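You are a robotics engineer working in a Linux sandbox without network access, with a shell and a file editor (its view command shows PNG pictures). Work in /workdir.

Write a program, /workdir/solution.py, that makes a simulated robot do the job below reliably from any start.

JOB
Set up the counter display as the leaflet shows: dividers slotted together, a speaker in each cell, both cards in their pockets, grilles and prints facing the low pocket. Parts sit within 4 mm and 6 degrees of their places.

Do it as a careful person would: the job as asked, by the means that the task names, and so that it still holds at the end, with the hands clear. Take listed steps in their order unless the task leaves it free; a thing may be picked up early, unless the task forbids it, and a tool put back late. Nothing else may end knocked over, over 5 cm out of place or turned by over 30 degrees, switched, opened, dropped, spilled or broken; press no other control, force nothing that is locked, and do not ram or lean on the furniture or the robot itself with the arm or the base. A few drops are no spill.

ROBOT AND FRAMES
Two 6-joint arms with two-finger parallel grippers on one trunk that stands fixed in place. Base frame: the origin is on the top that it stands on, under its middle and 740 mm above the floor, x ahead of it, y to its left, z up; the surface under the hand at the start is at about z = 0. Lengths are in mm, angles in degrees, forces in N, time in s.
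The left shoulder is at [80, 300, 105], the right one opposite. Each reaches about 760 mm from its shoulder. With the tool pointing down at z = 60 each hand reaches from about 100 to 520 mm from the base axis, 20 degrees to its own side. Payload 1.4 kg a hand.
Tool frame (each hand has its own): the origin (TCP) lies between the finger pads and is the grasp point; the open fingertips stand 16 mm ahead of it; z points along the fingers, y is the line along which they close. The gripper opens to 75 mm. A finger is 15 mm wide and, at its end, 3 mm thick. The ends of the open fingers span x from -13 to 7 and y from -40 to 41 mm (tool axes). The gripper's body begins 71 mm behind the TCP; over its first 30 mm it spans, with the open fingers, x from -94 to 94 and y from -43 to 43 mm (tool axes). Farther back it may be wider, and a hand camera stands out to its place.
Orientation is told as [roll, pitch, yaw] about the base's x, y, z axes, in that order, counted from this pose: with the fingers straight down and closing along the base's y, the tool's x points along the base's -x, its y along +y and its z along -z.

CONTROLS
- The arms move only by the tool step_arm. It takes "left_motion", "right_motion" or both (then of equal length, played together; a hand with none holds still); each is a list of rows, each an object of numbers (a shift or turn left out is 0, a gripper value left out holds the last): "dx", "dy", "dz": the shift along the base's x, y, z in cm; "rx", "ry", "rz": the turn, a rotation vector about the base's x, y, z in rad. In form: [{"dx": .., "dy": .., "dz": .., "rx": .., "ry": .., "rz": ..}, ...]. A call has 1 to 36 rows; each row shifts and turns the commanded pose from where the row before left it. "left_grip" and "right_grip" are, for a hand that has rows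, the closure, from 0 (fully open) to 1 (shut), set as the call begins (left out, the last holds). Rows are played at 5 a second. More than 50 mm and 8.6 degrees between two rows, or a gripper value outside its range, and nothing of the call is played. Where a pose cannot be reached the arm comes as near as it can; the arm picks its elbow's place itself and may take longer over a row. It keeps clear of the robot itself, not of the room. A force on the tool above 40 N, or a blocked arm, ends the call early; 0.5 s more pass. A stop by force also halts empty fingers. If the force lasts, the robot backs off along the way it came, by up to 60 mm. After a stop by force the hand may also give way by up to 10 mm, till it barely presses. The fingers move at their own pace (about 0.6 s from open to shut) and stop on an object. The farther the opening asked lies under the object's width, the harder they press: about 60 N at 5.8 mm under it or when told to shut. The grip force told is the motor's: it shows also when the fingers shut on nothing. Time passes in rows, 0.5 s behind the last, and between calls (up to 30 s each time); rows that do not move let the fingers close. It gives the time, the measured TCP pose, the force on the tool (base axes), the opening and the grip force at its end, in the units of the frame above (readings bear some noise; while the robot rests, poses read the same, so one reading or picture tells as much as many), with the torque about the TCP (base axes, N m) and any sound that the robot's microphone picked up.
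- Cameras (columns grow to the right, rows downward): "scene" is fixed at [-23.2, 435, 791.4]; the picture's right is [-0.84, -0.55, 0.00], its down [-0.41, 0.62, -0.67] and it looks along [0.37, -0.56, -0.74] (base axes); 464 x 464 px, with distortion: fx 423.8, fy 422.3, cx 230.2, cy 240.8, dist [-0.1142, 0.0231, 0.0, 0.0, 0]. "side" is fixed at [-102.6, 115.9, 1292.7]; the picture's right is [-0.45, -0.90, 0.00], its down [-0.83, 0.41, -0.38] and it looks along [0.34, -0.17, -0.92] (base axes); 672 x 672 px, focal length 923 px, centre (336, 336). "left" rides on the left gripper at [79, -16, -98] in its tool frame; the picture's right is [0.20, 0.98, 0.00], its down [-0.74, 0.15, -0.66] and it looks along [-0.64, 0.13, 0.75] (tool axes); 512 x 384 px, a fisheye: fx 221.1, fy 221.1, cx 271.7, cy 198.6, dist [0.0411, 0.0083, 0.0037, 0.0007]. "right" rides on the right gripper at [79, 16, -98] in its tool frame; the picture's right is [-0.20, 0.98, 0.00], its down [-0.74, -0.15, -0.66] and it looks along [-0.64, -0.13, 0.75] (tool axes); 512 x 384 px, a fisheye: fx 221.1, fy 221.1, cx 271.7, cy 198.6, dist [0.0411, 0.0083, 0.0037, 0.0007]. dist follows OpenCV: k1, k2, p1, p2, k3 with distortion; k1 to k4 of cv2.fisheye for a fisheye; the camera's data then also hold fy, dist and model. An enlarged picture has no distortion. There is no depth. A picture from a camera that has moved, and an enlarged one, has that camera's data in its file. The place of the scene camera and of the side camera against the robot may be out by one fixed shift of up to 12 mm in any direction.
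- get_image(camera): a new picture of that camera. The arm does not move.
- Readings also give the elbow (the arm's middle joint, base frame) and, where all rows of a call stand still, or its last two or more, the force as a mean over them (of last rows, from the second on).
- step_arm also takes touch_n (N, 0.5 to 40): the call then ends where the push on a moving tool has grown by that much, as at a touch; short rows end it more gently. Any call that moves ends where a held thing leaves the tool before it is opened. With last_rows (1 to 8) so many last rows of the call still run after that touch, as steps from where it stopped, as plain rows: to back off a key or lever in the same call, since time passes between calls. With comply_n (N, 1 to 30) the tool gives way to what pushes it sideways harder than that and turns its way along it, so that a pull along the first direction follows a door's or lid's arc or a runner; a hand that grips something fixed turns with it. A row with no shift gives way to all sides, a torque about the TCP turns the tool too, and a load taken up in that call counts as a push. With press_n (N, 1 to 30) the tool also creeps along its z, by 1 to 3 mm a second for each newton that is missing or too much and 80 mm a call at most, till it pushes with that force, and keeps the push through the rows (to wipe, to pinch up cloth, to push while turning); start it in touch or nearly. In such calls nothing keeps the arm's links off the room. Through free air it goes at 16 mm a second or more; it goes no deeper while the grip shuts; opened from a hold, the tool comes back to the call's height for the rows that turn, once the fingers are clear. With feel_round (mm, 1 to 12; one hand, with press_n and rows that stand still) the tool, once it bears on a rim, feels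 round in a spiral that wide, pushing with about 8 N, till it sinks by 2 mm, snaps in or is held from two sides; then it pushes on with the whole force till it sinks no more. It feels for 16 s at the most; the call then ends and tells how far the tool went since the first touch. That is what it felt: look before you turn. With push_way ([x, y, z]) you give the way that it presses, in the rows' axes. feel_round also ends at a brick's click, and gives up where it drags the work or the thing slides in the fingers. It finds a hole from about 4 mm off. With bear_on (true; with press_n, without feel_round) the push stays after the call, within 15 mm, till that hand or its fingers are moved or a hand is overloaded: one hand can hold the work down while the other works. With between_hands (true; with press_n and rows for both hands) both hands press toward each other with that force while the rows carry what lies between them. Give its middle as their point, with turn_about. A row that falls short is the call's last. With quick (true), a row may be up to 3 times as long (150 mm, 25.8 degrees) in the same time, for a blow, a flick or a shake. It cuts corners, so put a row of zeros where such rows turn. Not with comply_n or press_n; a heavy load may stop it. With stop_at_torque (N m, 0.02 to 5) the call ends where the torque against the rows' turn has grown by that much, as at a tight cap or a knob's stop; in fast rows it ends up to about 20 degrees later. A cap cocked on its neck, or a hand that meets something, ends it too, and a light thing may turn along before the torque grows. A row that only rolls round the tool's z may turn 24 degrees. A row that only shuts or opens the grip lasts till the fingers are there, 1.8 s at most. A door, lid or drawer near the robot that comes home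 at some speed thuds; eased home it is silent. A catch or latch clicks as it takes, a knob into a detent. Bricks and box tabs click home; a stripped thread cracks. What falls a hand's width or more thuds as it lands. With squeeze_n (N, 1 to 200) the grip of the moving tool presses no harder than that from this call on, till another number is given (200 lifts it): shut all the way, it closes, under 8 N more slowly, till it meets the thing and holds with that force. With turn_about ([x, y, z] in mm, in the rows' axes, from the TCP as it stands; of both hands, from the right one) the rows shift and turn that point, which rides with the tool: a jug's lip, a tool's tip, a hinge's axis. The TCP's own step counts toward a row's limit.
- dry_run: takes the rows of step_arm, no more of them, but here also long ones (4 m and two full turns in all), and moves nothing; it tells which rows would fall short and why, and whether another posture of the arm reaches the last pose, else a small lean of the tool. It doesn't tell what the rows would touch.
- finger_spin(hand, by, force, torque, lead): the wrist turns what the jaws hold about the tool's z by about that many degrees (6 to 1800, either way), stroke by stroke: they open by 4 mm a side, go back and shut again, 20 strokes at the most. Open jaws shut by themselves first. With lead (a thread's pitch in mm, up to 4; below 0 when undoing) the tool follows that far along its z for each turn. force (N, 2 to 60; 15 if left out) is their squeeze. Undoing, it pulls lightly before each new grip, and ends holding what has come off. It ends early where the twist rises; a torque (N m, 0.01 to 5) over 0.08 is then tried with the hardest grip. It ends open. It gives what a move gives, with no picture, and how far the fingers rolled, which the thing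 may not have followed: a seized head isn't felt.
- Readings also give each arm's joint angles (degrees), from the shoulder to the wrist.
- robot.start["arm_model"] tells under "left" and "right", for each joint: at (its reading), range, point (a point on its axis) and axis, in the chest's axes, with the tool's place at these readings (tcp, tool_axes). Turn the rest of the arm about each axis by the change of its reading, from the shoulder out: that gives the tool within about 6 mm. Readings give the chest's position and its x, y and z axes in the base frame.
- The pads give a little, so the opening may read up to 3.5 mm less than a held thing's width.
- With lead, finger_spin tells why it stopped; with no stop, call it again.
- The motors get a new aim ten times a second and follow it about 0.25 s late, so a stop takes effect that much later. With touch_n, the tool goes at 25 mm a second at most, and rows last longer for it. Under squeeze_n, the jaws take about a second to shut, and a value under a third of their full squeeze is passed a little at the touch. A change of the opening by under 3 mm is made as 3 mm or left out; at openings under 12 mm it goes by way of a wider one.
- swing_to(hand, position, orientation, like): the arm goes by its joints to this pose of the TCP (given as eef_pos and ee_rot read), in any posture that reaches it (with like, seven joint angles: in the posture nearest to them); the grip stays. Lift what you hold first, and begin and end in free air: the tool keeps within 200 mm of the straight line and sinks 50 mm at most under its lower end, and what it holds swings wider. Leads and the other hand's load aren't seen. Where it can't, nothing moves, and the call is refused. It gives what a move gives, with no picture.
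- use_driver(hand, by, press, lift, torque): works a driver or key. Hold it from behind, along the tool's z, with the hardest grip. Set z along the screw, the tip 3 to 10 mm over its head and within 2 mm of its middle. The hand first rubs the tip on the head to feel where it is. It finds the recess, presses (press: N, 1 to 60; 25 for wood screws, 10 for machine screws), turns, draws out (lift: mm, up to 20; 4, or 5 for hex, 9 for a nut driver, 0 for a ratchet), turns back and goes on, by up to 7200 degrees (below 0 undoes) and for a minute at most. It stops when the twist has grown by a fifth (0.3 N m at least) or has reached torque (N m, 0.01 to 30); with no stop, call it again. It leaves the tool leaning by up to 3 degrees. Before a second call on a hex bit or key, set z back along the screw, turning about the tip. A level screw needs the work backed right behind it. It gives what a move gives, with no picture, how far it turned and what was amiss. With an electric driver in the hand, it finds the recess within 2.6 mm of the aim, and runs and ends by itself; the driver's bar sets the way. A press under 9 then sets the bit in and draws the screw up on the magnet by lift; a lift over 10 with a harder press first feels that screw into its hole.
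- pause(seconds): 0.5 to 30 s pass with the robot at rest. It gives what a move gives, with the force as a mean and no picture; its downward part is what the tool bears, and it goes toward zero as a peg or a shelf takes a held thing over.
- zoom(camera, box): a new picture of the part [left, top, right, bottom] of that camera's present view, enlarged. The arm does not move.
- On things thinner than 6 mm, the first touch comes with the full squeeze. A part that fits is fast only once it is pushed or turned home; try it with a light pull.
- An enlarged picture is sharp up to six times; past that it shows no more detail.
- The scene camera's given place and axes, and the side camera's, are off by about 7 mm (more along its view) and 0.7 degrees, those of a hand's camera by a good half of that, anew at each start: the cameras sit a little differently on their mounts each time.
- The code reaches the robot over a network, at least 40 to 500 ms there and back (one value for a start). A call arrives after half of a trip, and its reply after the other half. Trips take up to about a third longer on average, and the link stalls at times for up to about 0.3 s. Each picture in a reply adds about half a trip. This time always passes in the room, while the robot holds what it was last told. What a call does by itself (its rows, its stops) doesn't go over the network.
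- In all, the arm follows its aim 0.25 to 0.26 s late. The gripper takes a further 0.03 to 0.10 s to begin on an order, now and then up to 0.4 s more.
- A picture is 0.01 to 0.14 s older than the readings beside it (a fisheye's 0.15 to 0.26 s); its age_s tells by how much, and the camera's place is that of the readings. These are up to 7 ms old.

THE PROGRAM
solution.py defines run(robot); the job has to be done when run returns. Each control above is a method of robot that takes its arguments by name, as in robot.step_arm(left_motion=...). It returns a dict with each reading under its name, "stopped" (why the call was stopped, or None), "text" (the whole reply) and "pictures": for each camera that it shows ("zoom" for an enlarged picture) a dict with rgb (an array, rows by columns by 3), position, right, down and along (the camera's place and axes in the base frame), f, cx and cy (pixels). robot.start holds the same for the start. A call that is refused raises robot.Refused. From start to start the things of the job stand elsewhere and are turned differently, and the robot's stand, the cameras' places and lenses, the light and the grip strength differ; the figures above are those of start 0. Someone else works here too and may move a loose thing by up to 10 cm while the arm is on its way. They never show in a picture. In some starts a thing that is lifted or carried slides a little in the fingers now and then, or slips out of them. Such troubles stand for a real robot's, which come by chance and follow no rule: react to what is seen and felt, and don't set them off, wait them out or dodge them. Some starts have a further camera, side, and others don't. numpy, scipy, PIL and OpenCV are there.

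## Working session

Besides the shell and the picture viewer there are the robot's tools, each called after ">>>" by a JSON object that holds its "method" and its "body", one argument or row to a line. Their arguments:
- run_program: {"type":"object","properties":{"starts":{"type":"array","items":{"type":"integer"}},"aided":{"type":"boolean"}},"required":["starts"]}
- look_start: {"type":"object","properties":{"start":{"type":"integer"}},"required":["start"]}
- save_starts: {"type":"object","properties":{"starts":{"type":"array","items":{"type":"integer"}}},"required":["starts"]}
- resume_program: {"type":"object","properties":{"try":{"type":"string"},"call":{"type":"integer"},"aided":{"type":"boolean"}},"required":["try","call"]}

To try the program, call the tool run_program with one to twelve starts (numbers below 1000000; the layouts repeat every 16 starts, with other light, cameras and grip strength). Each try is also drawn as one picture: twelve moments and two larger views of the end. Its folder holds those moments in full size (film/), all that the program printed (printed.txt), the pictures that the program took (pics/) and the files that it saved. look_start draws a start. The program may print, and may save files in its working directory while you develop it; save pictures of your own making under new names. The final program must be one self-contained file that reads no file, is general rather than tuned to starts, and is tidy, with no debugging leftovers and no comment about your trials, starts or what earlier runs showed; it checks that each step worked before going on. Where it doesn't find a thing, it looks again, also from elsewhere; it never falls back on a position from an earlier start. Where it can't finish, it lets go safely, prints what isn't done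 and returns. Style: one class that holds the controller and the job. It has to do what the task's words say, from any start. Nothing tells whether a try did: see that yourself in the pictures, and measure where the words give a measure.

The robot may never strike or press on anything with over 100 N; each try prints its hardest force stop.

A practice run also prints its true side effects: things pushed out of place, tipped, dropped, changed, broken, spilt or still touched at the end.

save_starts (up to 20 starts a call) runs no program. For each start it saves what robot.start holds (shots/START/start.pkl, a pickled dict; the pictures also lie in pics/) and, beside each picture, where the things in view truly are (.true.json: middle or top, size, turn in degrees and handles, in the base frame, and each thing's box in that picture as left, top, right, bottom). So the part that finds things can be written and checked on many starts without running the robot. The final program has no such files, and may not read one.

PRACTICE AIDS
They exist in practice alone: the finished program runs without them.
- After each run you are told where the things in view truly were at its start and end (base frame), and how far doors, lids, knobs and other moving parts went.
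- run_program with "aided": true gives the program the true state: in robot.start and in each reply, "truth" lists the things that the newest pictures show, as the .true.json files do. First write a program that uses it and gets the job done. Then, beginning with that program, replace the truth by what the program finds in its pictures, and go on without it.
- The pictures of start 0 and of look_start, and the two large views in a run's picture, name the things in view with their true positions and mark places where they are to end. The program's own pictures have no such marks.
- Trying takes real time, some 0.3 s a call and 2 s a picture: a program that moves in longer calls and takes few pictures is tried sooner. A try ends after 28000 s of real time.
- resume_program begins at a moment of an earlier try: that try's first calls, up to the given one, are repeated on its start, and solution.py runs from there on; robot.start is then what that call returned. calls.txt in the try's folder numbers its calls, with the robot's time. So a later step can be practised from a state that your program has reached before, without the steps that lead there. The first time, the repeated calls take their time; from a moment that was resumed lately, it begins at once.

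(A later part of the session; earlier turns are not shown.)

```bash
cd /workdir && wc -l src/* && ls runs | tail -12
```

```text
  148 src/a_geom.py
  227 src/b_shapes.py
  224 src/c_vision.py
  106 src/d_parts.py
  259 src/e_filter.py
  139 src/f_motion.py
  163 src/g_plan.py
  439 src/h_job.py
 1705 total
026_start1
026_start12
026_start14
026_start4
027_start32
027_start34
027_start39
027_start40
027_start41
027_start44
027_start45
027_start51
```

```bash
cd /workdir && cat src/a_geom.py src/b_shapes.py src/c_vision.py
```

```text
"""Sets up the counter display: dividers, speakers and cards go into the tray as the leaflet shows.

The arms' readings are degrees off, and the slots leave half a millimetre a side. So every move is
steered by the cameras: solid models are fitted to the edges in their pictures, and one Kalman
filter keeps the arms' errors and the places of all things. A planner picks grasps that serve both
ends of a move and, where there is none, adds a stop on the table or a pass from hand to hand.

Lengths are in mm and angles in degrees. A pose is a 4 x 4 matrix; most helpers also take stacks.
"""
import contextlib
import functools
import itertools
from operator import itemgetter
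from types import SimpleNamespace as Rec

import cv2
import numpy as np
from scipy.ndimage import gaussian_filter1d
from scipy.sparse.csgraph import dijkstra
from scipy.spatial import ConvexHull
from scipy.spatial.distance import cdist
from scipy.spatial.transform import Rotation

norm = np.linalg.norm


# ---------------------------------------------------------------- poses

EYE = np.eye(4)


def shift(x=0., y=0., z=0.):
    T = np.tile(EYE, np.broadcast(x, y, z).shape + (1, 1))
    T[..., 0, 3], T[..., 1, 3], T[..., 2, 3] = x, y, z
    return T


def turn(axis, angle):
    i, j = {'x': (1, 2), 'y': (2, 0), 'z': (0, 1)}[axis]
    T = np.tile(EYE, np.shape(angle) + (1, 1))
    T[..., i, i] = T[..., j, j] = np.cos(np.radians(angle))
    T[..., j, i] = np.sin(np.radians(angle))
    T[..., i, j] = -T[..., j, i]
    return T


def frame(x, y, z, origin):
    T = shift(*origin)
    T[:3, :3] = Rotation.from_matrix(np.column_stack([x, y, z])).as_matrix()
    return T


inv = np.linalg.inv


def apply(T, points):
    points = np.asarray(points, float)
    if points.ndim == 1:
        return T[..., :3, :3] @ points + T[..., :3, 3]
    return points @ np.swapaxes(T[..., :3, :3], -1, -2) + T[..., None, :3, 3]


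def twist(v):
    """The pose of a shift v[:3] and a rotation vector v[3:]."""
    v = np.array(v, float)
    T = shift(v[..., 0], v[..., 1], v[..., 2])
    T[..., :3, :3] = Rotation.from_rotvec(v[..., 3:], degrees=True).as_matrix()
    return T


def untwist(T):
    return np.concatenate([T[..., :3, 3], Rotation.from_matrix(T[..., :3, :3]).as_rotvec(degrees=True)], -1)


def adjoint(T):
    """Takes a small twist from a frame to the one that it stands in."""
    A = np.zeros((6, 6))
    A[:3, :3] = A[3:, 3:] = T[:3, :3]
    A[:3, 3:] = np.radians(np.cross(T[:3, 3], T[:3, :3].T).T)
    return A


def between(A, B, count):
    """Poses on the straight way from A to B, without A."""
    return A @ twist(np.linspace(0, untwist(inv(A) @ B), count + 1)[1:])


def angle_between(A, B):
    return np.degrees(np.arccos(np.clip(((A[..., :3, :3] * B[..., :3, :3]).sum((-1, -2)) - 1) / 2, -1, 1)))


# ---------------------------------------------------------------- the arms

SIDE = {'right': 1, 'left': -1}
OTHER = {'left': 'right', 'right': 'left'}
DOWN = np.diag([-1., 1., -1., 1.])
JOINT_MIN = np.array([-148, -88, 2, -88, 15, -118.])
JOINT_MAX = np.array([173, 118, 175, 88, 165, 118.])


def links(hand, q):
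    """The frames of the six links and of the tool."""
    s, q = SIDE[hand], np.moveaxis(q, -1, 0)
    steps = (shift(60, -300 * s, 105) @ turn('z', s * q[0]), shift(20) @ turn('y', q[1]),
             shift(z=264) @ turn('y', q[2] - 90), shift(245, 0, 60) @ turn('y', q[3] - 90),
             shift(z=-74) @ turn('x', s * (90 - q[4])), turn('z', -s * q[5]), shift(-44, 0, -166.25) @ DOWN)
    return list(itertools.accumulate(steps, np.matmul))


def fk(hand, q):
    return links(hand, q)[-1]


def ik(hand, T):
    """The joint angles for a tool pose; not numbers where it is too far."""
    s = SIDE[hand]
    x, y, z = np.moveaxis(apply(T, (-44, 0, -166.25)) - (60, -300 * s, 105), -1, 0)
    swing = np.degrees(np.arctan2(y, x))
    M = turn('z', -swing) @ T @ DOWN
    pitch, roll = np.arctan2(M[..., 0, 2], M[..., 2, 2]), -np.arcsin(np.clip(M[..., 1, 2], -1, 1))
    spin = np.arctan2(M[..., 1, 0], M[..., 1, 1])
    r, z = np.hypot(x, y) - 20 + 74 * np.sin(pitch), z + 74 * np.cos(pitch)
    d, upper, fore = np.hypot(r, z), 264., np.hypot(245, 60)
    with np.errstate(invalid='ignore'):
        shoulder = np.arctan2(r, z) - np.arccos((upper ** 2 + d ** 2 - fore ** 2) / (2 * upper * d))
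        elbow = np.pi - np.arccos((upper ** 2 + fore ** 2 - d ** 2) / (2 * upper * fore)) + np.arctan2(60, 245)
    angles = (s * np.radians(swing), shoulder, elbow, pitch - shoulder - elbow + np.pi, np.pi / 2 - s * roll, -s * spin)
    return np.degrees(np.stack(angles, -1))


def joint_room(q):
    """Degrees left to the nearest joint stop, or to the stretched elbow."""
    room = np.minimum(np.minimum(q - JOINT_MIN, JOINT_MAX - q).min(-1), (q[..., 2] - 22) / 2)
    return np.nan_to_num(room, nan=-99)


def read_pose(reply, hand):
    T = shift(*reply[hand + '_eef_pos'])
    T[:3, :3] = Rotation.from_euler('xyz', reply[hand + '_ee_rot'], degrees=True).as_matrix()
    return T @ DOWN


def looking(hand, bearing, reach, height, tilt, spin=0):
    """A tool pose about the arm's own base; bearing counts towards the other arm, tilt outwards."""
    s = SIDE[hand]
    return shift(60, -300 * s) @ turn('z', s * bearing) @ shift(reach, 0, height) @ turn('y', -tilt) @ turn('z', s * spin) @ DOWN


# ---------------------------------------------------------------- solid models

def solid(points, paint):
    """A convex solid with its planes, edges and triangles."""
    points = np.array(points, float)
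    hull = ConvexHull(points)
    normals = hull.equations[:, :3]
    edges = [(*points[np.delete(hull.simplices[i], k)], normals[i], normals[j])
             for i, row in enumerate(hull.neighbors) for k, j in enumerate(row)
             if i < j and normals[i] @ normals[j] < .9995]
    planes = np.unique(hull.equations.round(5), axis=0)
    return Rec(points=points, paint=paint, normals=planes[:, :3], offsets=-planes[:, 3], edges=edges,
               triangles=points[hull.simplices], facing=normals, lo=points.min(0), hi=points.max(0))


def box(x, y, z, paint):
    return solid(list(itertools.product(x, y, z)), paint)


def rounded(x, y, z, radius, paint):
    a, b = np.radians(np.meshgrid([0, 30, 60, 90], [0, 30, 60, 90])).reshape(2, -1)
    octant = np.unique(np.round([np.cos(a) * np.cos(b), np.sin(a) * np.cos(b), np.sin(b)], 6).T, axis=0)
    corners = zip(itertools.product(x, y, z), itertools.product((-1, 1), repeat=3))
    return solid(np.vstack([np.array(c) + (octant - 1) * radius * s for c, s in corners]), paint)


def buried(solids, points):
    return np.any([(points @ s.normals.T <= s.offsets).all(1) for s in solids], 0)


def spots_on(solids, paint, count=40):
    """Points strewn over the open faces of one paint, with their normals."""
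    rng = np.random.default_rng(0)
    triangles, facing = (np.vstack([getattr(s, k) for s in solids if s.paint == paint]) for k in ('triangles', 'facing'))
    area = norm(np.cross(triangles[:, 1] - triangles[:, 0], triangles[:, 2] - triangles[:, 0]), axis=1)
    i = rng.choice(len(area), 20 * count, p=area / area.sum())
    points = np.einsum('nk,nki->ni', rng.dirichlet([1, 1, 1], len(i)), triangles[i])
    free = ~np.any([buried(solids, points + d * facing[i]) for d in (.05, 3, 6)], 0)
    return points[free][:count], facing[i][free][:count]


def shape(solids, step=2.5, blocks=None):
    """Solids that move as one, with points along their edges and boxes to keep clear of.

    The first solid's paint is the one to look out for.
    """
    rows = []
    for part in solids:
        for a, b, n1, n2 in part.edges:
            length = norm(b - a)
            count = int(length / step + .6)
            rows += [(a + (b - a) * (k + .5) / count, (b - a) / length, n1, n2) for k in range(count)]
    points, along, n1, n2 = np.array(rows).transpose(1, 0, 2)
    one, two = (buried(solids, points + .04 * (n1 - n2) * s) for s in (1, -1))
    i = ~(one & two)
    blocks = np.array(blocks or [(s.lo, s.hi) for s in solids], float)
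    lo, hi = blocks[:, 0].min(0), blocks[:, 1].max(0)
    paints = list(dict.fromkeys(s.paint for s in solids if s.paint is not UNKNOWN))
    return Rec(solids=solids, points=points[i], along=along[i], n1=n1[i], n2=n2[i], seam=(one != two)[i],
               spots={p: spots_on(solids, p, 80 if p == paints[0] else 30) for p in paints},
               blocks=blocks, lo=lo, hi=hi, middle=(lo + hi) / 2)


def cast(bodies, rays, up):
    """Distance and shaded paint of what unit rays from the origin hit; bodies are (shape, pose)."""
    near, colour = np.full(len(rays), np.inf), np.full((len(rays), 3), np.nan)
    for model, T in bodies:
        origin, local = inv(T)[:3, 3], rays @ T[:3, :3]
        for part in model.solids:
            middle, radius = (part.lo + part.hi) / 2 - origin, norm(part.hi - part.lo) / 2
            i = np.flatnonzero(local @ middle > (np.sqrt(middle @ middle - radius ** 2) if norm(middle) > radius else -np.inf))
            if len(i):
                slope = part.normals @ local[i].T + 1e-12
                t = (part.offsets - part.normals @ origin)[:, None] / slope
                enters = np.where(slope < 0, t, -np.inf)
                enter = enters.max(0)
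                hit = (enter < np.where(slope > 0, t, np.inf).min(0)) & (enter > 0) & (enter < near[i])
                light = .52 + .48 * np.maximum(part.normals[enters[:, hit].argmax(0)] @ (up @ T[:3, :3]), 0)
                near[i[hit]], colour[i[hit]] = enter[hit], light[:, None] * part.paint
    return near, colour


def distance_to(model, points):
    """Signed distance of points to the model's blocks."""
    gap = np.maximum(model.blocks[:, 0] - points[..., None, :], points[..., None, :] - model.blocks[:, 1])
    return (norm(np.maximum(gap, 0), axis=-1) + np.minimum(gap.max(-1), 0)).min(-1)


# ---------------------------------------------------------------- the things of the job

NAVY, WHITE, GREY, SLATE, BLACK = (36, 54, 80), (205, 203, 194), (80, 79, 75), (62, 64, 66), (52, 55, 57)
BROWN, ORANGE, GOLD, AMBER = (175, 135, 90), (215, 92, 14), (175, 145, 35), (215, 115, 45)
PAINTS = {'red': (175, 45, 38), 'yellow': (205, 160, 20), 'blue': (40, 80, 160)}
UNKNOWN = (np.nan,) * 3
FLOOR, BODY_MIDDLE = 4., 29.5


def tray_shape():
    """Its front, with the low pocket, is at -y. So are the grilles and the prints of the other things."""
    parts = [box((-113.5, 113.5), (-61.1, -58.1), (4, 30), NAVY), box((-113.5, 113.5), (58.1, 61.1), (4, 42), NAVY),
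             box((-113.5, 113.5), (-61.1, 61.1), (0, 4), WHITE)]
    for s in (-1, 1):
        parts.append(box((s * 110.6, s * 113.5), (-58.1, 58.1), (4, 30), NAVY))
        parts += [box((s * 106.15, s * 110.6), (t * 2.1, t * 58.1), (4, 30), NAVY) for t in (-1, 1)]
    for t, half, top in ((1, 101.7, 42), (-1, 46.7, 18)):
        parts.append(box((-half - 3, half + 3), (t * 65.25, t * 68.25), (0, top), NAVY))
        parts.append(box((-half, half), (t * 61.1, t * 65.25), (0, 4), NAVY))
        parts += [box((s * half, s * (half + 3)), (t * 61.1, t * 65.25), (0, top), NAVY) for s in (-1, 1)]
    return shape(parts)


def divider_shape(half, slots, upwards, paint):
    """A strip with slots through half of its height; their mouths are chamfered."""
    outlines = [[(-half, 0), (half, 0), (-half, 15), (half, 15)]]
    for a, b in zip((-half,) + slots, slots + (half,)):
        outlines.append([(x + s * (abs(x) < half) * d, z) for x, s in ((a, 1), (b, -1)) for d, z in ((1.9, 15), (1.9, 26), (3.8, 30))])
    return shape([solid([(x, y, z if upwards else 30 - z) for x, z in o for y in (-1.5, 1.5)], paint) for o in outlines],
                 2., [((-half, -1.5, 0), (half, 1.5, 30))])


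def card_shape(half, bands):
    """A white card, printed on its front in bands of (bottom, top, paint)."""
    top = max(b[1] for b in bands)
    prints = [box((-half, half), (-1.5, -1.4), (lo, hi), paint) for lo, hi, paint in bands]
    return shape(prints + [box((-half, half), (-1.4, 1.5), (0, top), WHITE)], 2., [((-half, -1.5, 0), (half, 1.5, top))])


def speaker_shape(paint):
    knob = [(-9.25 + r * np.cos(a), r * np.sin(a), z) for a in np.radians(np.arange(0, 360, 22.5))
            for r, z in ((10.2, 56.9), (10.2, 65.5), (9.65, 66.45), (8.7, 67))]
    return shape([rounded((-33, 33), (-26, 27), (2.1, 56.9), 4.6, paint), solid(knob, SLATE),
                  box((7.9, 18.9), (-5, 5.9), (56.9, 58.6), AMBER),
                  *(box((-29, 29), y, (6.85, 52.9), coat) for y, coat in (((-27, -26.9), BLACK), ((-26.9, -26), UNKNOWN)))],
                 2., [((-33, -27, 0), (33, 27, 56.9)), ((-19.5, -10.2, 56.9), (19, 10.2, 67))])


def rack_shape():
    parts = [box((-131.8, 131.8), (-60, 60), (0, 6), SLATE)]
    for y, top in ((-48, 17.7), (-16, 17.7), (16, 17.7), (48, 39.6)):
        parts += [box((x - 7.8, x + 7.8), (y + s * 1.95, y + s * 7.8), (6, top), SLATE) for x in (-95, -35, 35, 95) for s in (-1, 1)]
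    return shape(parts, 3.)


def joined(bodies):
    return shape([solid(apply(T, s.points), s.paint) for model, T in bodies for s in model.solids], 3.)


# ---------------------------------------------------------------- the robot's own shape

TIP = 14.5
FINGER = np.array([(TIP, -6.5, 5.2, 0, 3), (-13.4, -30.5, 6.1, .9, 7.6), (-47.1, -59.7, 5.7, 2.9, 22.3), (-62, -94, 5.7, 4, 26)])
PALM = shape([box((-96, 8), (-66, 66), (-90, -54), UNKNOWN), box((-94, -10), (-34, 34), (-200, -90), UNKNOWN)], 50.,
             [((-96, -46, -90), (8, 46, -58)), ((-94, -34, -200), (-10, 34, -90)), ((-10, -32, -128), (102, 32, -88))])
LIMBS = {1: shape([box((-40, 40), (-45, 45), (-40, 300), UNKNOWN)], 50.),
         2: shape([box((-40, 280), (-42, 42), (-30, 100), UNKNOWN)], 50.),
         3: shape([box((-35, 102), (-42, 42), (-110, 35), UNKNOWN)], 50.)}
TRUNK = shape([box((-60, 60), (-60, 60), (0, 45), UNKNOWN), box((-45, 40), (-40, 40), (0, 700), UNKNOWN)]
              + [box((15, 108), (y - w, y + w), (0, top), UNKNOWN) for y in (-300, 300) for w, top in ((100, 20), (52, 145))], 50.)


@functools.cache
def fingers_shape(opening):
    """FINGER lists sections across a finger: z, its back and front in x, its inner and outer face in y."""
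    parts = []
    for s in (-1, 1):
        rings = [[(x, s * (opening / 2 + y), z) for x in (back, front) for y in (inner, outer)]
                 for z, back, front, inner, outer in FINGER]
        parts += [solid(a + b, GREY) for a, b in zip(rings, rings[1:])]
    return shape(parts, 2.)


@functools.cache
def finger_balls(opening):
    """Balls (x, y, z, radius) that fill the fingers, in the tool frame."""
    balls = []
    for z, count in ((13, 3), (9, 3), (5, 4), (0, 4), (-6, 4), (-13, 5), (-22, 5), (-33, 4), (-45, 4), (-56, 5)):
        back, front, inner, outer = (np.interp(-z, -FINGER[:, 0], FINGER[:, k]) for k in range(1, 5))
        r = (outer - inner) / 2
        balls += [(x, s * (opening / 2 + inner + r), z, r + max(0, -z) / 15)
                  for x in np.linspace(back + r, front - r, count) for s in (-1, 1)]
< truncated lines 329-336 >
...)] + [(-80, 0, -100, 24)], float)


LIMB_BALLS = {1: np.array([(0, 0, z, 45) for z in (150, 210, 264)], float),
              2: np.array([(x, 0, 60, 42) for x in (50, 100, 150, 200, 245)], float),
              3: np.array([(45, 0, -30, 42), (70, 0, -74, 44)], float)}


def arm_bodies(hand, q):
    """The shapes and poses of an arm, without its fingers."""
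    frames = links(hand, q)
    return [(PALM, frames[-1])] + [(limb, frames[k]) for k, limb in LIMBS.items()]


def room(hand, q, opening, bodies, load=None, floor=0):
    """How far the fingers and the rest of an arm stay from the bodies, at each set of joint angles.

    `load` holds balls in the tool frame; they count with the rest.
    """
    frames, fingers = links(hand, q), finger_balls(round(opening))
    carried = np.vstack([fingers, palm_balls(hand)] + ([] if load is None else [load]))
    groups = [(frames[-1], carried)] + [(frames[k], balls) for k, balls in LIMB_BALLS.items()]
    centres = np.concatenate([apply(F, balls[:, :3]) for F, balls in groups], 1)
    distance = centres[..., 2] - floor
    own = distance[:, :len(carried)]
    np.minimum(own, distance_to(LIMBS[1], apply(inv(frames[1]), centres[:, :len(carried)])), out=own)
    for model, T in bodies:
        local = apply(inv(T), centres.reshape(-1, 3)).reshape(centres.shape)
        near = ((local > model.lo - 75) & (local < model.hi + 75)).all(-1)
        distance[near] = np.minimum(distance[near], distance_to(model, local[near]))
    distance -= np.concatenate([balls[:, 3] for _, balls in groups])
    return distance[:, :len(fingers)].min(1), distance[:, len(fingers):].min(1)


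def standoff(T):
    """Tool poses from which empty fingers come to T: backed off along the fingers, and above the speakers."""
    T = T @ shift(z=-45)
    return shift(z=np.maximum(100 - apply(T, (0, 0, TIP))[..., 2], 0)) @ T


# ---------------------------------------------------------------- pictures

BACKDROP = (75, 105, 85)
FIT_FLOOR = np.diag([.08, .08, .08, .04, .04, .04]) ** 2


def camera_pose(picture):
    return frame(picture['right'], picture['down'], picture['along'], picture['position'])


def project(view, points):
    """Pixels of points in the camera's frame."""
    return points[..., :2] / np.maximum(points[..., 2], norm(points, axis=-1) / 5)[..., None] * view.f + view.centre


def rays_of(view, pixels):
    rays = np.c_[(pixels - view.centre) / view.f, np.ones(len(pixels))]
    return rays / norm(rays, axis=1)[:, None]


def in_view(view, points, pixels):
    return ((points[..., 2] > .42 * norm(points, axis=-1)) & (pixels > 3).all(-1)
            & (pixels < np.array(view.image.shape[1::-1]) - 4).all(-1))


def sample(image, pixels):
    return cv2.remap(image, np.float32(pixels), None, cv2.INTER_LINEAR, borderMode=cv2.BORDER_REPLICATE)


def likeness(seen, paint):
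    """From 0 to 1: how well seen colours go with a paint, in any shade and under a mild colour cast."""
    a, b = np.log(seen + 12.), np.log(np.asarray(paint) + 12.)
    light = a.mean(-1) - b.mean(-1)
    a, b = a - a.mean(-1, keepdims=True), b - b.mean(-1, keepdims=True)
    depth = norm(b, axis=-1)
    along = (a * b).sum(-1) / (depth + 1e-6) - depth
    across = np.maximum(((a - b) ** 2).sum(-1) - along ** 2, 0)
    return np.exp(-.5 * ((light / .55) ** 2 + (along / (.13 + .3 * depth)) ** 2 + across / (.12 + .06 * depth) ** 2))


def paint_judge(view, model, others):
    """A function that tells, from 0 to 1, how well the picture shows the model's paints at poses in the camera's frame."""
    pixels = np.stack(np.meshgrid(*(np.arange(0, n, 4) for n in view.image.shape[1::-1])), -1)
    depth = cast(others, rays_of(view, pixels.reshape(-1, 2)), view.up)[0].reshape(pixels.shape[:2])
    depth = cv2.erode(np.float32(np.minimum(depth, 1e4)), np.ones((3, 3)))
    maps = {paint: np.float32(likeness(view.image, .8 * np.array(paint))) for paint in model.spots}

    def judge(poses, blur):
        total = weight = seen = facing = 0
        for paint, (spots, normals) in model.spots.items():
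            points = apply(poses, spots)
            reach, pixels = norm(points, axis=-1), project(view, points)
            front = np.maximum(-((normals @ poses[:, :3, :3].swapaxes(1, 2)) * points).sum(-1) / reach, 0)
            shown = front * in_view(view, points, pixels) * (sample(depth, pixels / 4) > reach - 15)
            match = (shown * sample(cv2.GaussianBlur(maps[paint], (0, 0), blur), pixels)).sum(1) / (shown.sum(1) + 1e-6)
            w = np.minimum(shown.sum(1), len(spots) / 10)
            total, weight, seen, facing = total + w * np.log(match + .03), weight + w, seen + shown.sum(1), facing + front.sum(1)
        return np.exp(total / (weight + 1e-6)) * np.clip(2.5 * seen / (facing + 1e-6) - .6, 0, 1)

    return judge, maps[next(iter(maps))] * (depth > 5000).repeat(4, 0).repeat(4, 1)[:len(view.image), :view.image.shape[1]]


def search(view, camera, model, rests, others, allowed):
    """The likeliest world poses of a model, as (score, pose), that lies in one of its rests at any place and turn."""
    rng, count = np.random.default_rng(0), 5000
    judge, marks = paint_judge(view, model, others)
    rows, columns = np.nonzero(marks > .35)
    if len(rows) < 30:
        return []
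    spots = next(iter(model.spots.values()))[0]
    i = rng.integers(len(rows), size=4 * count)
    rays = rays_of(view, np.c_[columns[i], rows[i]]) @ camera[:3, :3].T
    poses = turn('z', rng.uniform(0, 360, len(i))) @ rests[rng.integers(len(rests), size=len(i))]
    spot = np.einsum('nij,nj->ni', poses[:, :3, :3], spots[rng.integers(len(spots), size=len(i))]) + poses[:, :3, 3]
    poses[:, :3, 3] += camera[:3, 3] + rays * ((spot[:, 2] - camera[2, 3]) / np.minimum(rays[:, 2], -.01))[:, None] - spot
    poses = poses[(rays[:, 2] < -.1) & allowed(poses)][:count]
    if not len(poses):
        return []
    back, size = inv(camera), norm(model.points, axis=1).max()
    for keep, mm, blur in ((80, 9, 2.5), (50, 6, 1.5), (30, 3, 1.), (20, 1.5, .7)):
        poses = poses[np.argsort(-judge(back @ poses, blur))[:keep]]
        steps = rng.normal(0, mm, (3, len(poses), 20)) * (np.arange(20) > 0)
        trials = turn('z', np.degrees(steps[2] / size)) @ poses[:, None]
        trials[..., :3, 3] = poses[:, None, :3, 3] + np.stack([steps[0], steps[1], 0 * steps[0]], -1)
        scores = judge(back @ trials.reshape(-1, 4, 4), blur).reshape(-1, 20)
        poses, scores = trials[np.arange(len(poses)), scores.argmax(1)], scores.max(1)
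    found = []
    for k in np.argsort(-scores):
        if all(norm(T[:3, 3] - poses[k, :3, 3]) > 25 or angle_between(T, poses[k]) > 25 for _, T in found):
            found.append((scores[k], poses[k]))
    return found


def outline(view, model, T, others):
    """The model's edge points that the view should show, with the paints two pixels to either side."""
    points = apply(T, model.points)
    front1, front2 = (((n @ T[:3, :3].T) * points).sum(1) < 0 for n in (model.n1, model.n2))
    sharp = (model.n1 * model.n2).sum(1) < .75
    i = np.flatnonzero(((front1 != front2) | (front1 & sharp)) & in_view(view, points, project(view, points)))
    reach, pixels = norm(points[i], axis=1), project(view, points[i])
    tangent = project(view, points[i] + model.along[i] @ T[:3, :3].T) - pixels
    length, scale = norm(tangent, axis=1), view.f / points[i, 2]
    normal = tangent[:, ::-1] * (1, -1) / (length[:, None] + 1e-9)
    steps = np.array([0 * scale, .12 * scale, -.12 * scale, 2 + 0 * scale, -2 + 0 * scale])[..., None]
    near, paints = cast([(model, T)] + others, rays_of(view, (pixels + steps * normal).reshape(-1, 2)), view.up)
    near, paints = near.reshape(5, -1), paints.reshape(5, -1, 3)
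    filled = np.where(np.isnan(paints), BACKDROP, paints)
    step = norm(filled[1] - filled[2], axis=1)
    alone = step + 10 > 1.5 * np.maximum(norm(filled[1] - filled[3], axis=1), norm(filled[2] - filled[4], axis=1))
    strong = np.isinf(near[1:3]).any(0) | (step > 18 + .25 * norm(filled[1:3], axis=2).min(0))
    strong &= ~(np.isnan(paints[..., 0]) & np.isfinite(near))[1:].any(0)
    beside = near[1:3].min(0) - reach
    keep = (length > .12 * scale) & (near[0] > reach - .3) & (beside > -3) & (beside < 5) & alone & (strong | ~model.seam[i])
    in_corner = (front1 != front2)[i] & (near[1:3].max(0) < reach + 3)
    return Rec(points=model.points[i[keep]], pixels=pixels[keep], normal=normal[keep], strong=(strong & ~in_corner)[keep],
               paints=paints[3:, keep], scale=scale[keep])


def tinted(colours, paint):
    """Whether colours have the hue of a bright paint, in any shade."""
    a, b = (np.log(np.add(c, 12.)) - np.log(np.add(c, 12.)).mean(-1, keepdims=True) for c in (colours, paint))
    return a @ b > np.maximum(.4 * b @ b, .88 * norm(a, axis=-1) * norm(b))


def blemish(view, model, T, others, size=48):
    """The share of a brightly painted model's picture that has its paint where it shouldn't, or lacks it."""
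    pixels = project(view, apply(T, model.points))
    pixels = np.stack(np.meshgrid(*np.linspace(pixels.min(0), pixels.max(0), size).T), -1).reshape(-1, 2)
    rays, paint = rays_of(view, pixels), model.solids[0].paint
    near, colours = cast([(model, T)], rays, view.up)
    shown = (near < cast(others, rays, view.up)[0]) & in_view(view, rays, pixels)
    wrong = shown & (tinted(colours, paint) != tinted(sample(view.image, pixels[None])[0], paint))
    return cv2.erode(np.uint8(wrong).reshape(size, size), np.ones((2, 2))).sum() / max(shown.sum(), 1)


def agreement(view, model, T, others):
    """Up to 1: how well the picture shows the model's paints where it should."""
    if model.solids[0].paint in PAINTS.values():
        return 1 - 4 * blemish(view, model, T, others)
    shares, around = [], cv2.blur(view.image, (11, 11))
    for spots, _ in model.spots.values():
        points = apply(T, spots)
        reach, pixels = norm(points, axis=1), project(view, points)
        near, paint = cast([(model, T)] + others, points / reach[:, None], view.up)
        shown = (near > reach - .5) & in_view(view, points, pixels) & np.isfinite(paint[:, 0])
        seen, bleed = (sample(image, pixels[None])[0] for image in (view.image, around))
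        shares.append((np.sum(likeness(seen, .8 * paint + .2 * bleed)[shown] > .12) + 3) / (shown.sum() + 3))
    return min(shares)


def slopes(view, edge, T):
    """How far each edge point moves along its normal, in pixels, for a twist of the model."""
    points = apply(T, edge.points)
    pixels = project(view, points)
    G = np.stack([((project(view, points + .01 * e) - pixels) * edge.normal).sum(1) * 100 for e in T[:3, :3].T], 1)
    return np.hstack([G, np.radians(np.cross(edge.points, G))])


def candidates(view, edge, reach, count=5):
    """For each edge point the best steps in the picture along its normal: their offsets and their merits."""
    step = .5 if reach < 12 else 1.
    s = np.arange(-int(reach) - 4, int(reach) + 4.1, step)
    line = edge.pixels[:, None] + edge.normal[:, None] * s[:, None]
    tangent = edge.normal[:, None, ::-1] * (1, -1)
    profile = sum(sample(view.image, line + tangent * k) for k in (-2, -.7, .7, 2)) / 4
    rise = norm(gaussian_filter1d(profile, .8 / step, axis=1, order=1), axis=2) / step
    middle = rise[:, 1:-1]
    rows, k = np.nonzero((middle >= rise[:, :-2]) & (middle > rise[:, 2:]) & (middle > 1.5) & (np.abs(s[1:-1]) <= reach))
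    k += 1
    gap = int(2 / step)
    seen = profile[rows, k + gap], profile[rows, k - gap]
    merit = rise[rows, k] / (rise[rows, k] + 2 + .04 * profile[rows, k].mean(1))
    for colour, across, paint, other in zip(seen, seen[::-1], edge.paints[:, rows], edge.paints[::-1, rows]):
        match = np.max([likeness(colour, shade * paint * (1 - bleed) + bleed * across) * odds
                        for shade, odds in ((1, 1), (.3, .5)) for bleed in (0, .2)], 0)
        merit *= .03 + np.where(np.isnan(match), 1 - .7 * likeness(colour, other), match)
    low, top, high = (rise[rows, k + j] for j in (-1, 0, 1))
    offsets, merits = np.zeros((2,) + rise.shape)
    offsets[rows, k], merits[rows, k] = s[k] + step * .5 * (low - high) / (low - 2 * top + high), np.nan_to_num(merit)
    best = np.argsort(-merits, axis=1)[:, :count]
    return np.take_along_axis(offsets, best, 1), np.take_along_axis(merits, best, 1)


def fit(view, model, prior, spread, others, start=None):
    """The model's pose in the camera's frame, from a prior pose with the covariance `spread` of its twist.

    It looks for edges up to some 15 mm from `start`. It gives the pose, the twist of it that the edges
    alone would add, its covariance, and the share of edges found; None if too few edges should show.
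    """
    T, stiff, rng = prior if start is None else start, inv(spread), np.random.default_rng(0)
    for turn_number in range(6):
        edge = outline(view, model, T, others)
        if edge.strong.sum() < 20:
            return None
        J = slopes(view, edge, T)
        if turn_number == 0:
            cloud = inv(stiff + J.T @ J / (2 + 3 * edge.scale.mean()) ** 2 / len(J) + np.diag([0, 0, 0, 1, 1, 1]) / 8 ** 2)
        wobble = np.sqrt(np.percentile(((J @ cloud) * J).sum(1), 90))
        last = wobble < 1.2 or turn_number == 5
        offsets, merits = candidates(view, edge, np.clip(3 * wobble, 3, 70))
        merits *= np.where(edge.strong, 1, .5)[:, None]
        pull = untwist(inv(prior) @ T)
        use = np.arange(0, len(J), 1 if last else 1 + len(J) // 400)
        tries = np.zeros((1, 6)) if last else np.vstack([np.zeros(6), rng.normal(size=(23, 6)) @ np.linalg.cholesky(cloud).T])
        blurs = [1.5, 1., .8, .6, .6] if last else np.repeat(np.geomspace(max(wobble / 1.5, 1.5), max(wobble / 10, .8), 5), 3)
        for blur in blurs:
            miss = offsets[use] - (tries @ J[use].T)[..., None]
            near = merits[use] * np.exp(-.5 * (miss / blur) ** 2)
            total = near.sum(2) + .03
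            weight = min(1, 150 / len(use)) / (blur ** 2 + (.08 * edge.scale[use]) ** 2)
            info = (J[use].T * (weight * near.sum(2) / total)[:, None]) @ J[use]
            slope = (weight * (near * miss).sum(2) / total) @ J[use]
            score = np.log(total).sum(1) * min(1, 150 / len(use)) - .5 * (((tries + pull) @ stiff) * (tries + pull)).sum(1)
            steps = np.linalg.solve(info + stiff, (slope - (tries + pull) @ stiff)[..., None])[..., 0]
            tries += steps
        T = T @ twist(tries[score.argmax()])
        if last:
            found = (merits * (np.abs(miss[0]) < .8 + .15 * edge.scale[:, None])).max(1) > .06
            spread = inv(info[0] + 1e-3 * np.eye(6))
            return Rec(pose=T, offset=spread @ (slope[0] - info[0] @ steps[0]), spread=6 * spread + FIT_FLOOR,
                       share=found[edge.strong].mean(), paint=agreement(view, model, T, others), count=int(edge.strong.sum()))
        cloud = cloud * max(.05 if wobble > 4 else 0, (.9 / wobble) ** 2)
```

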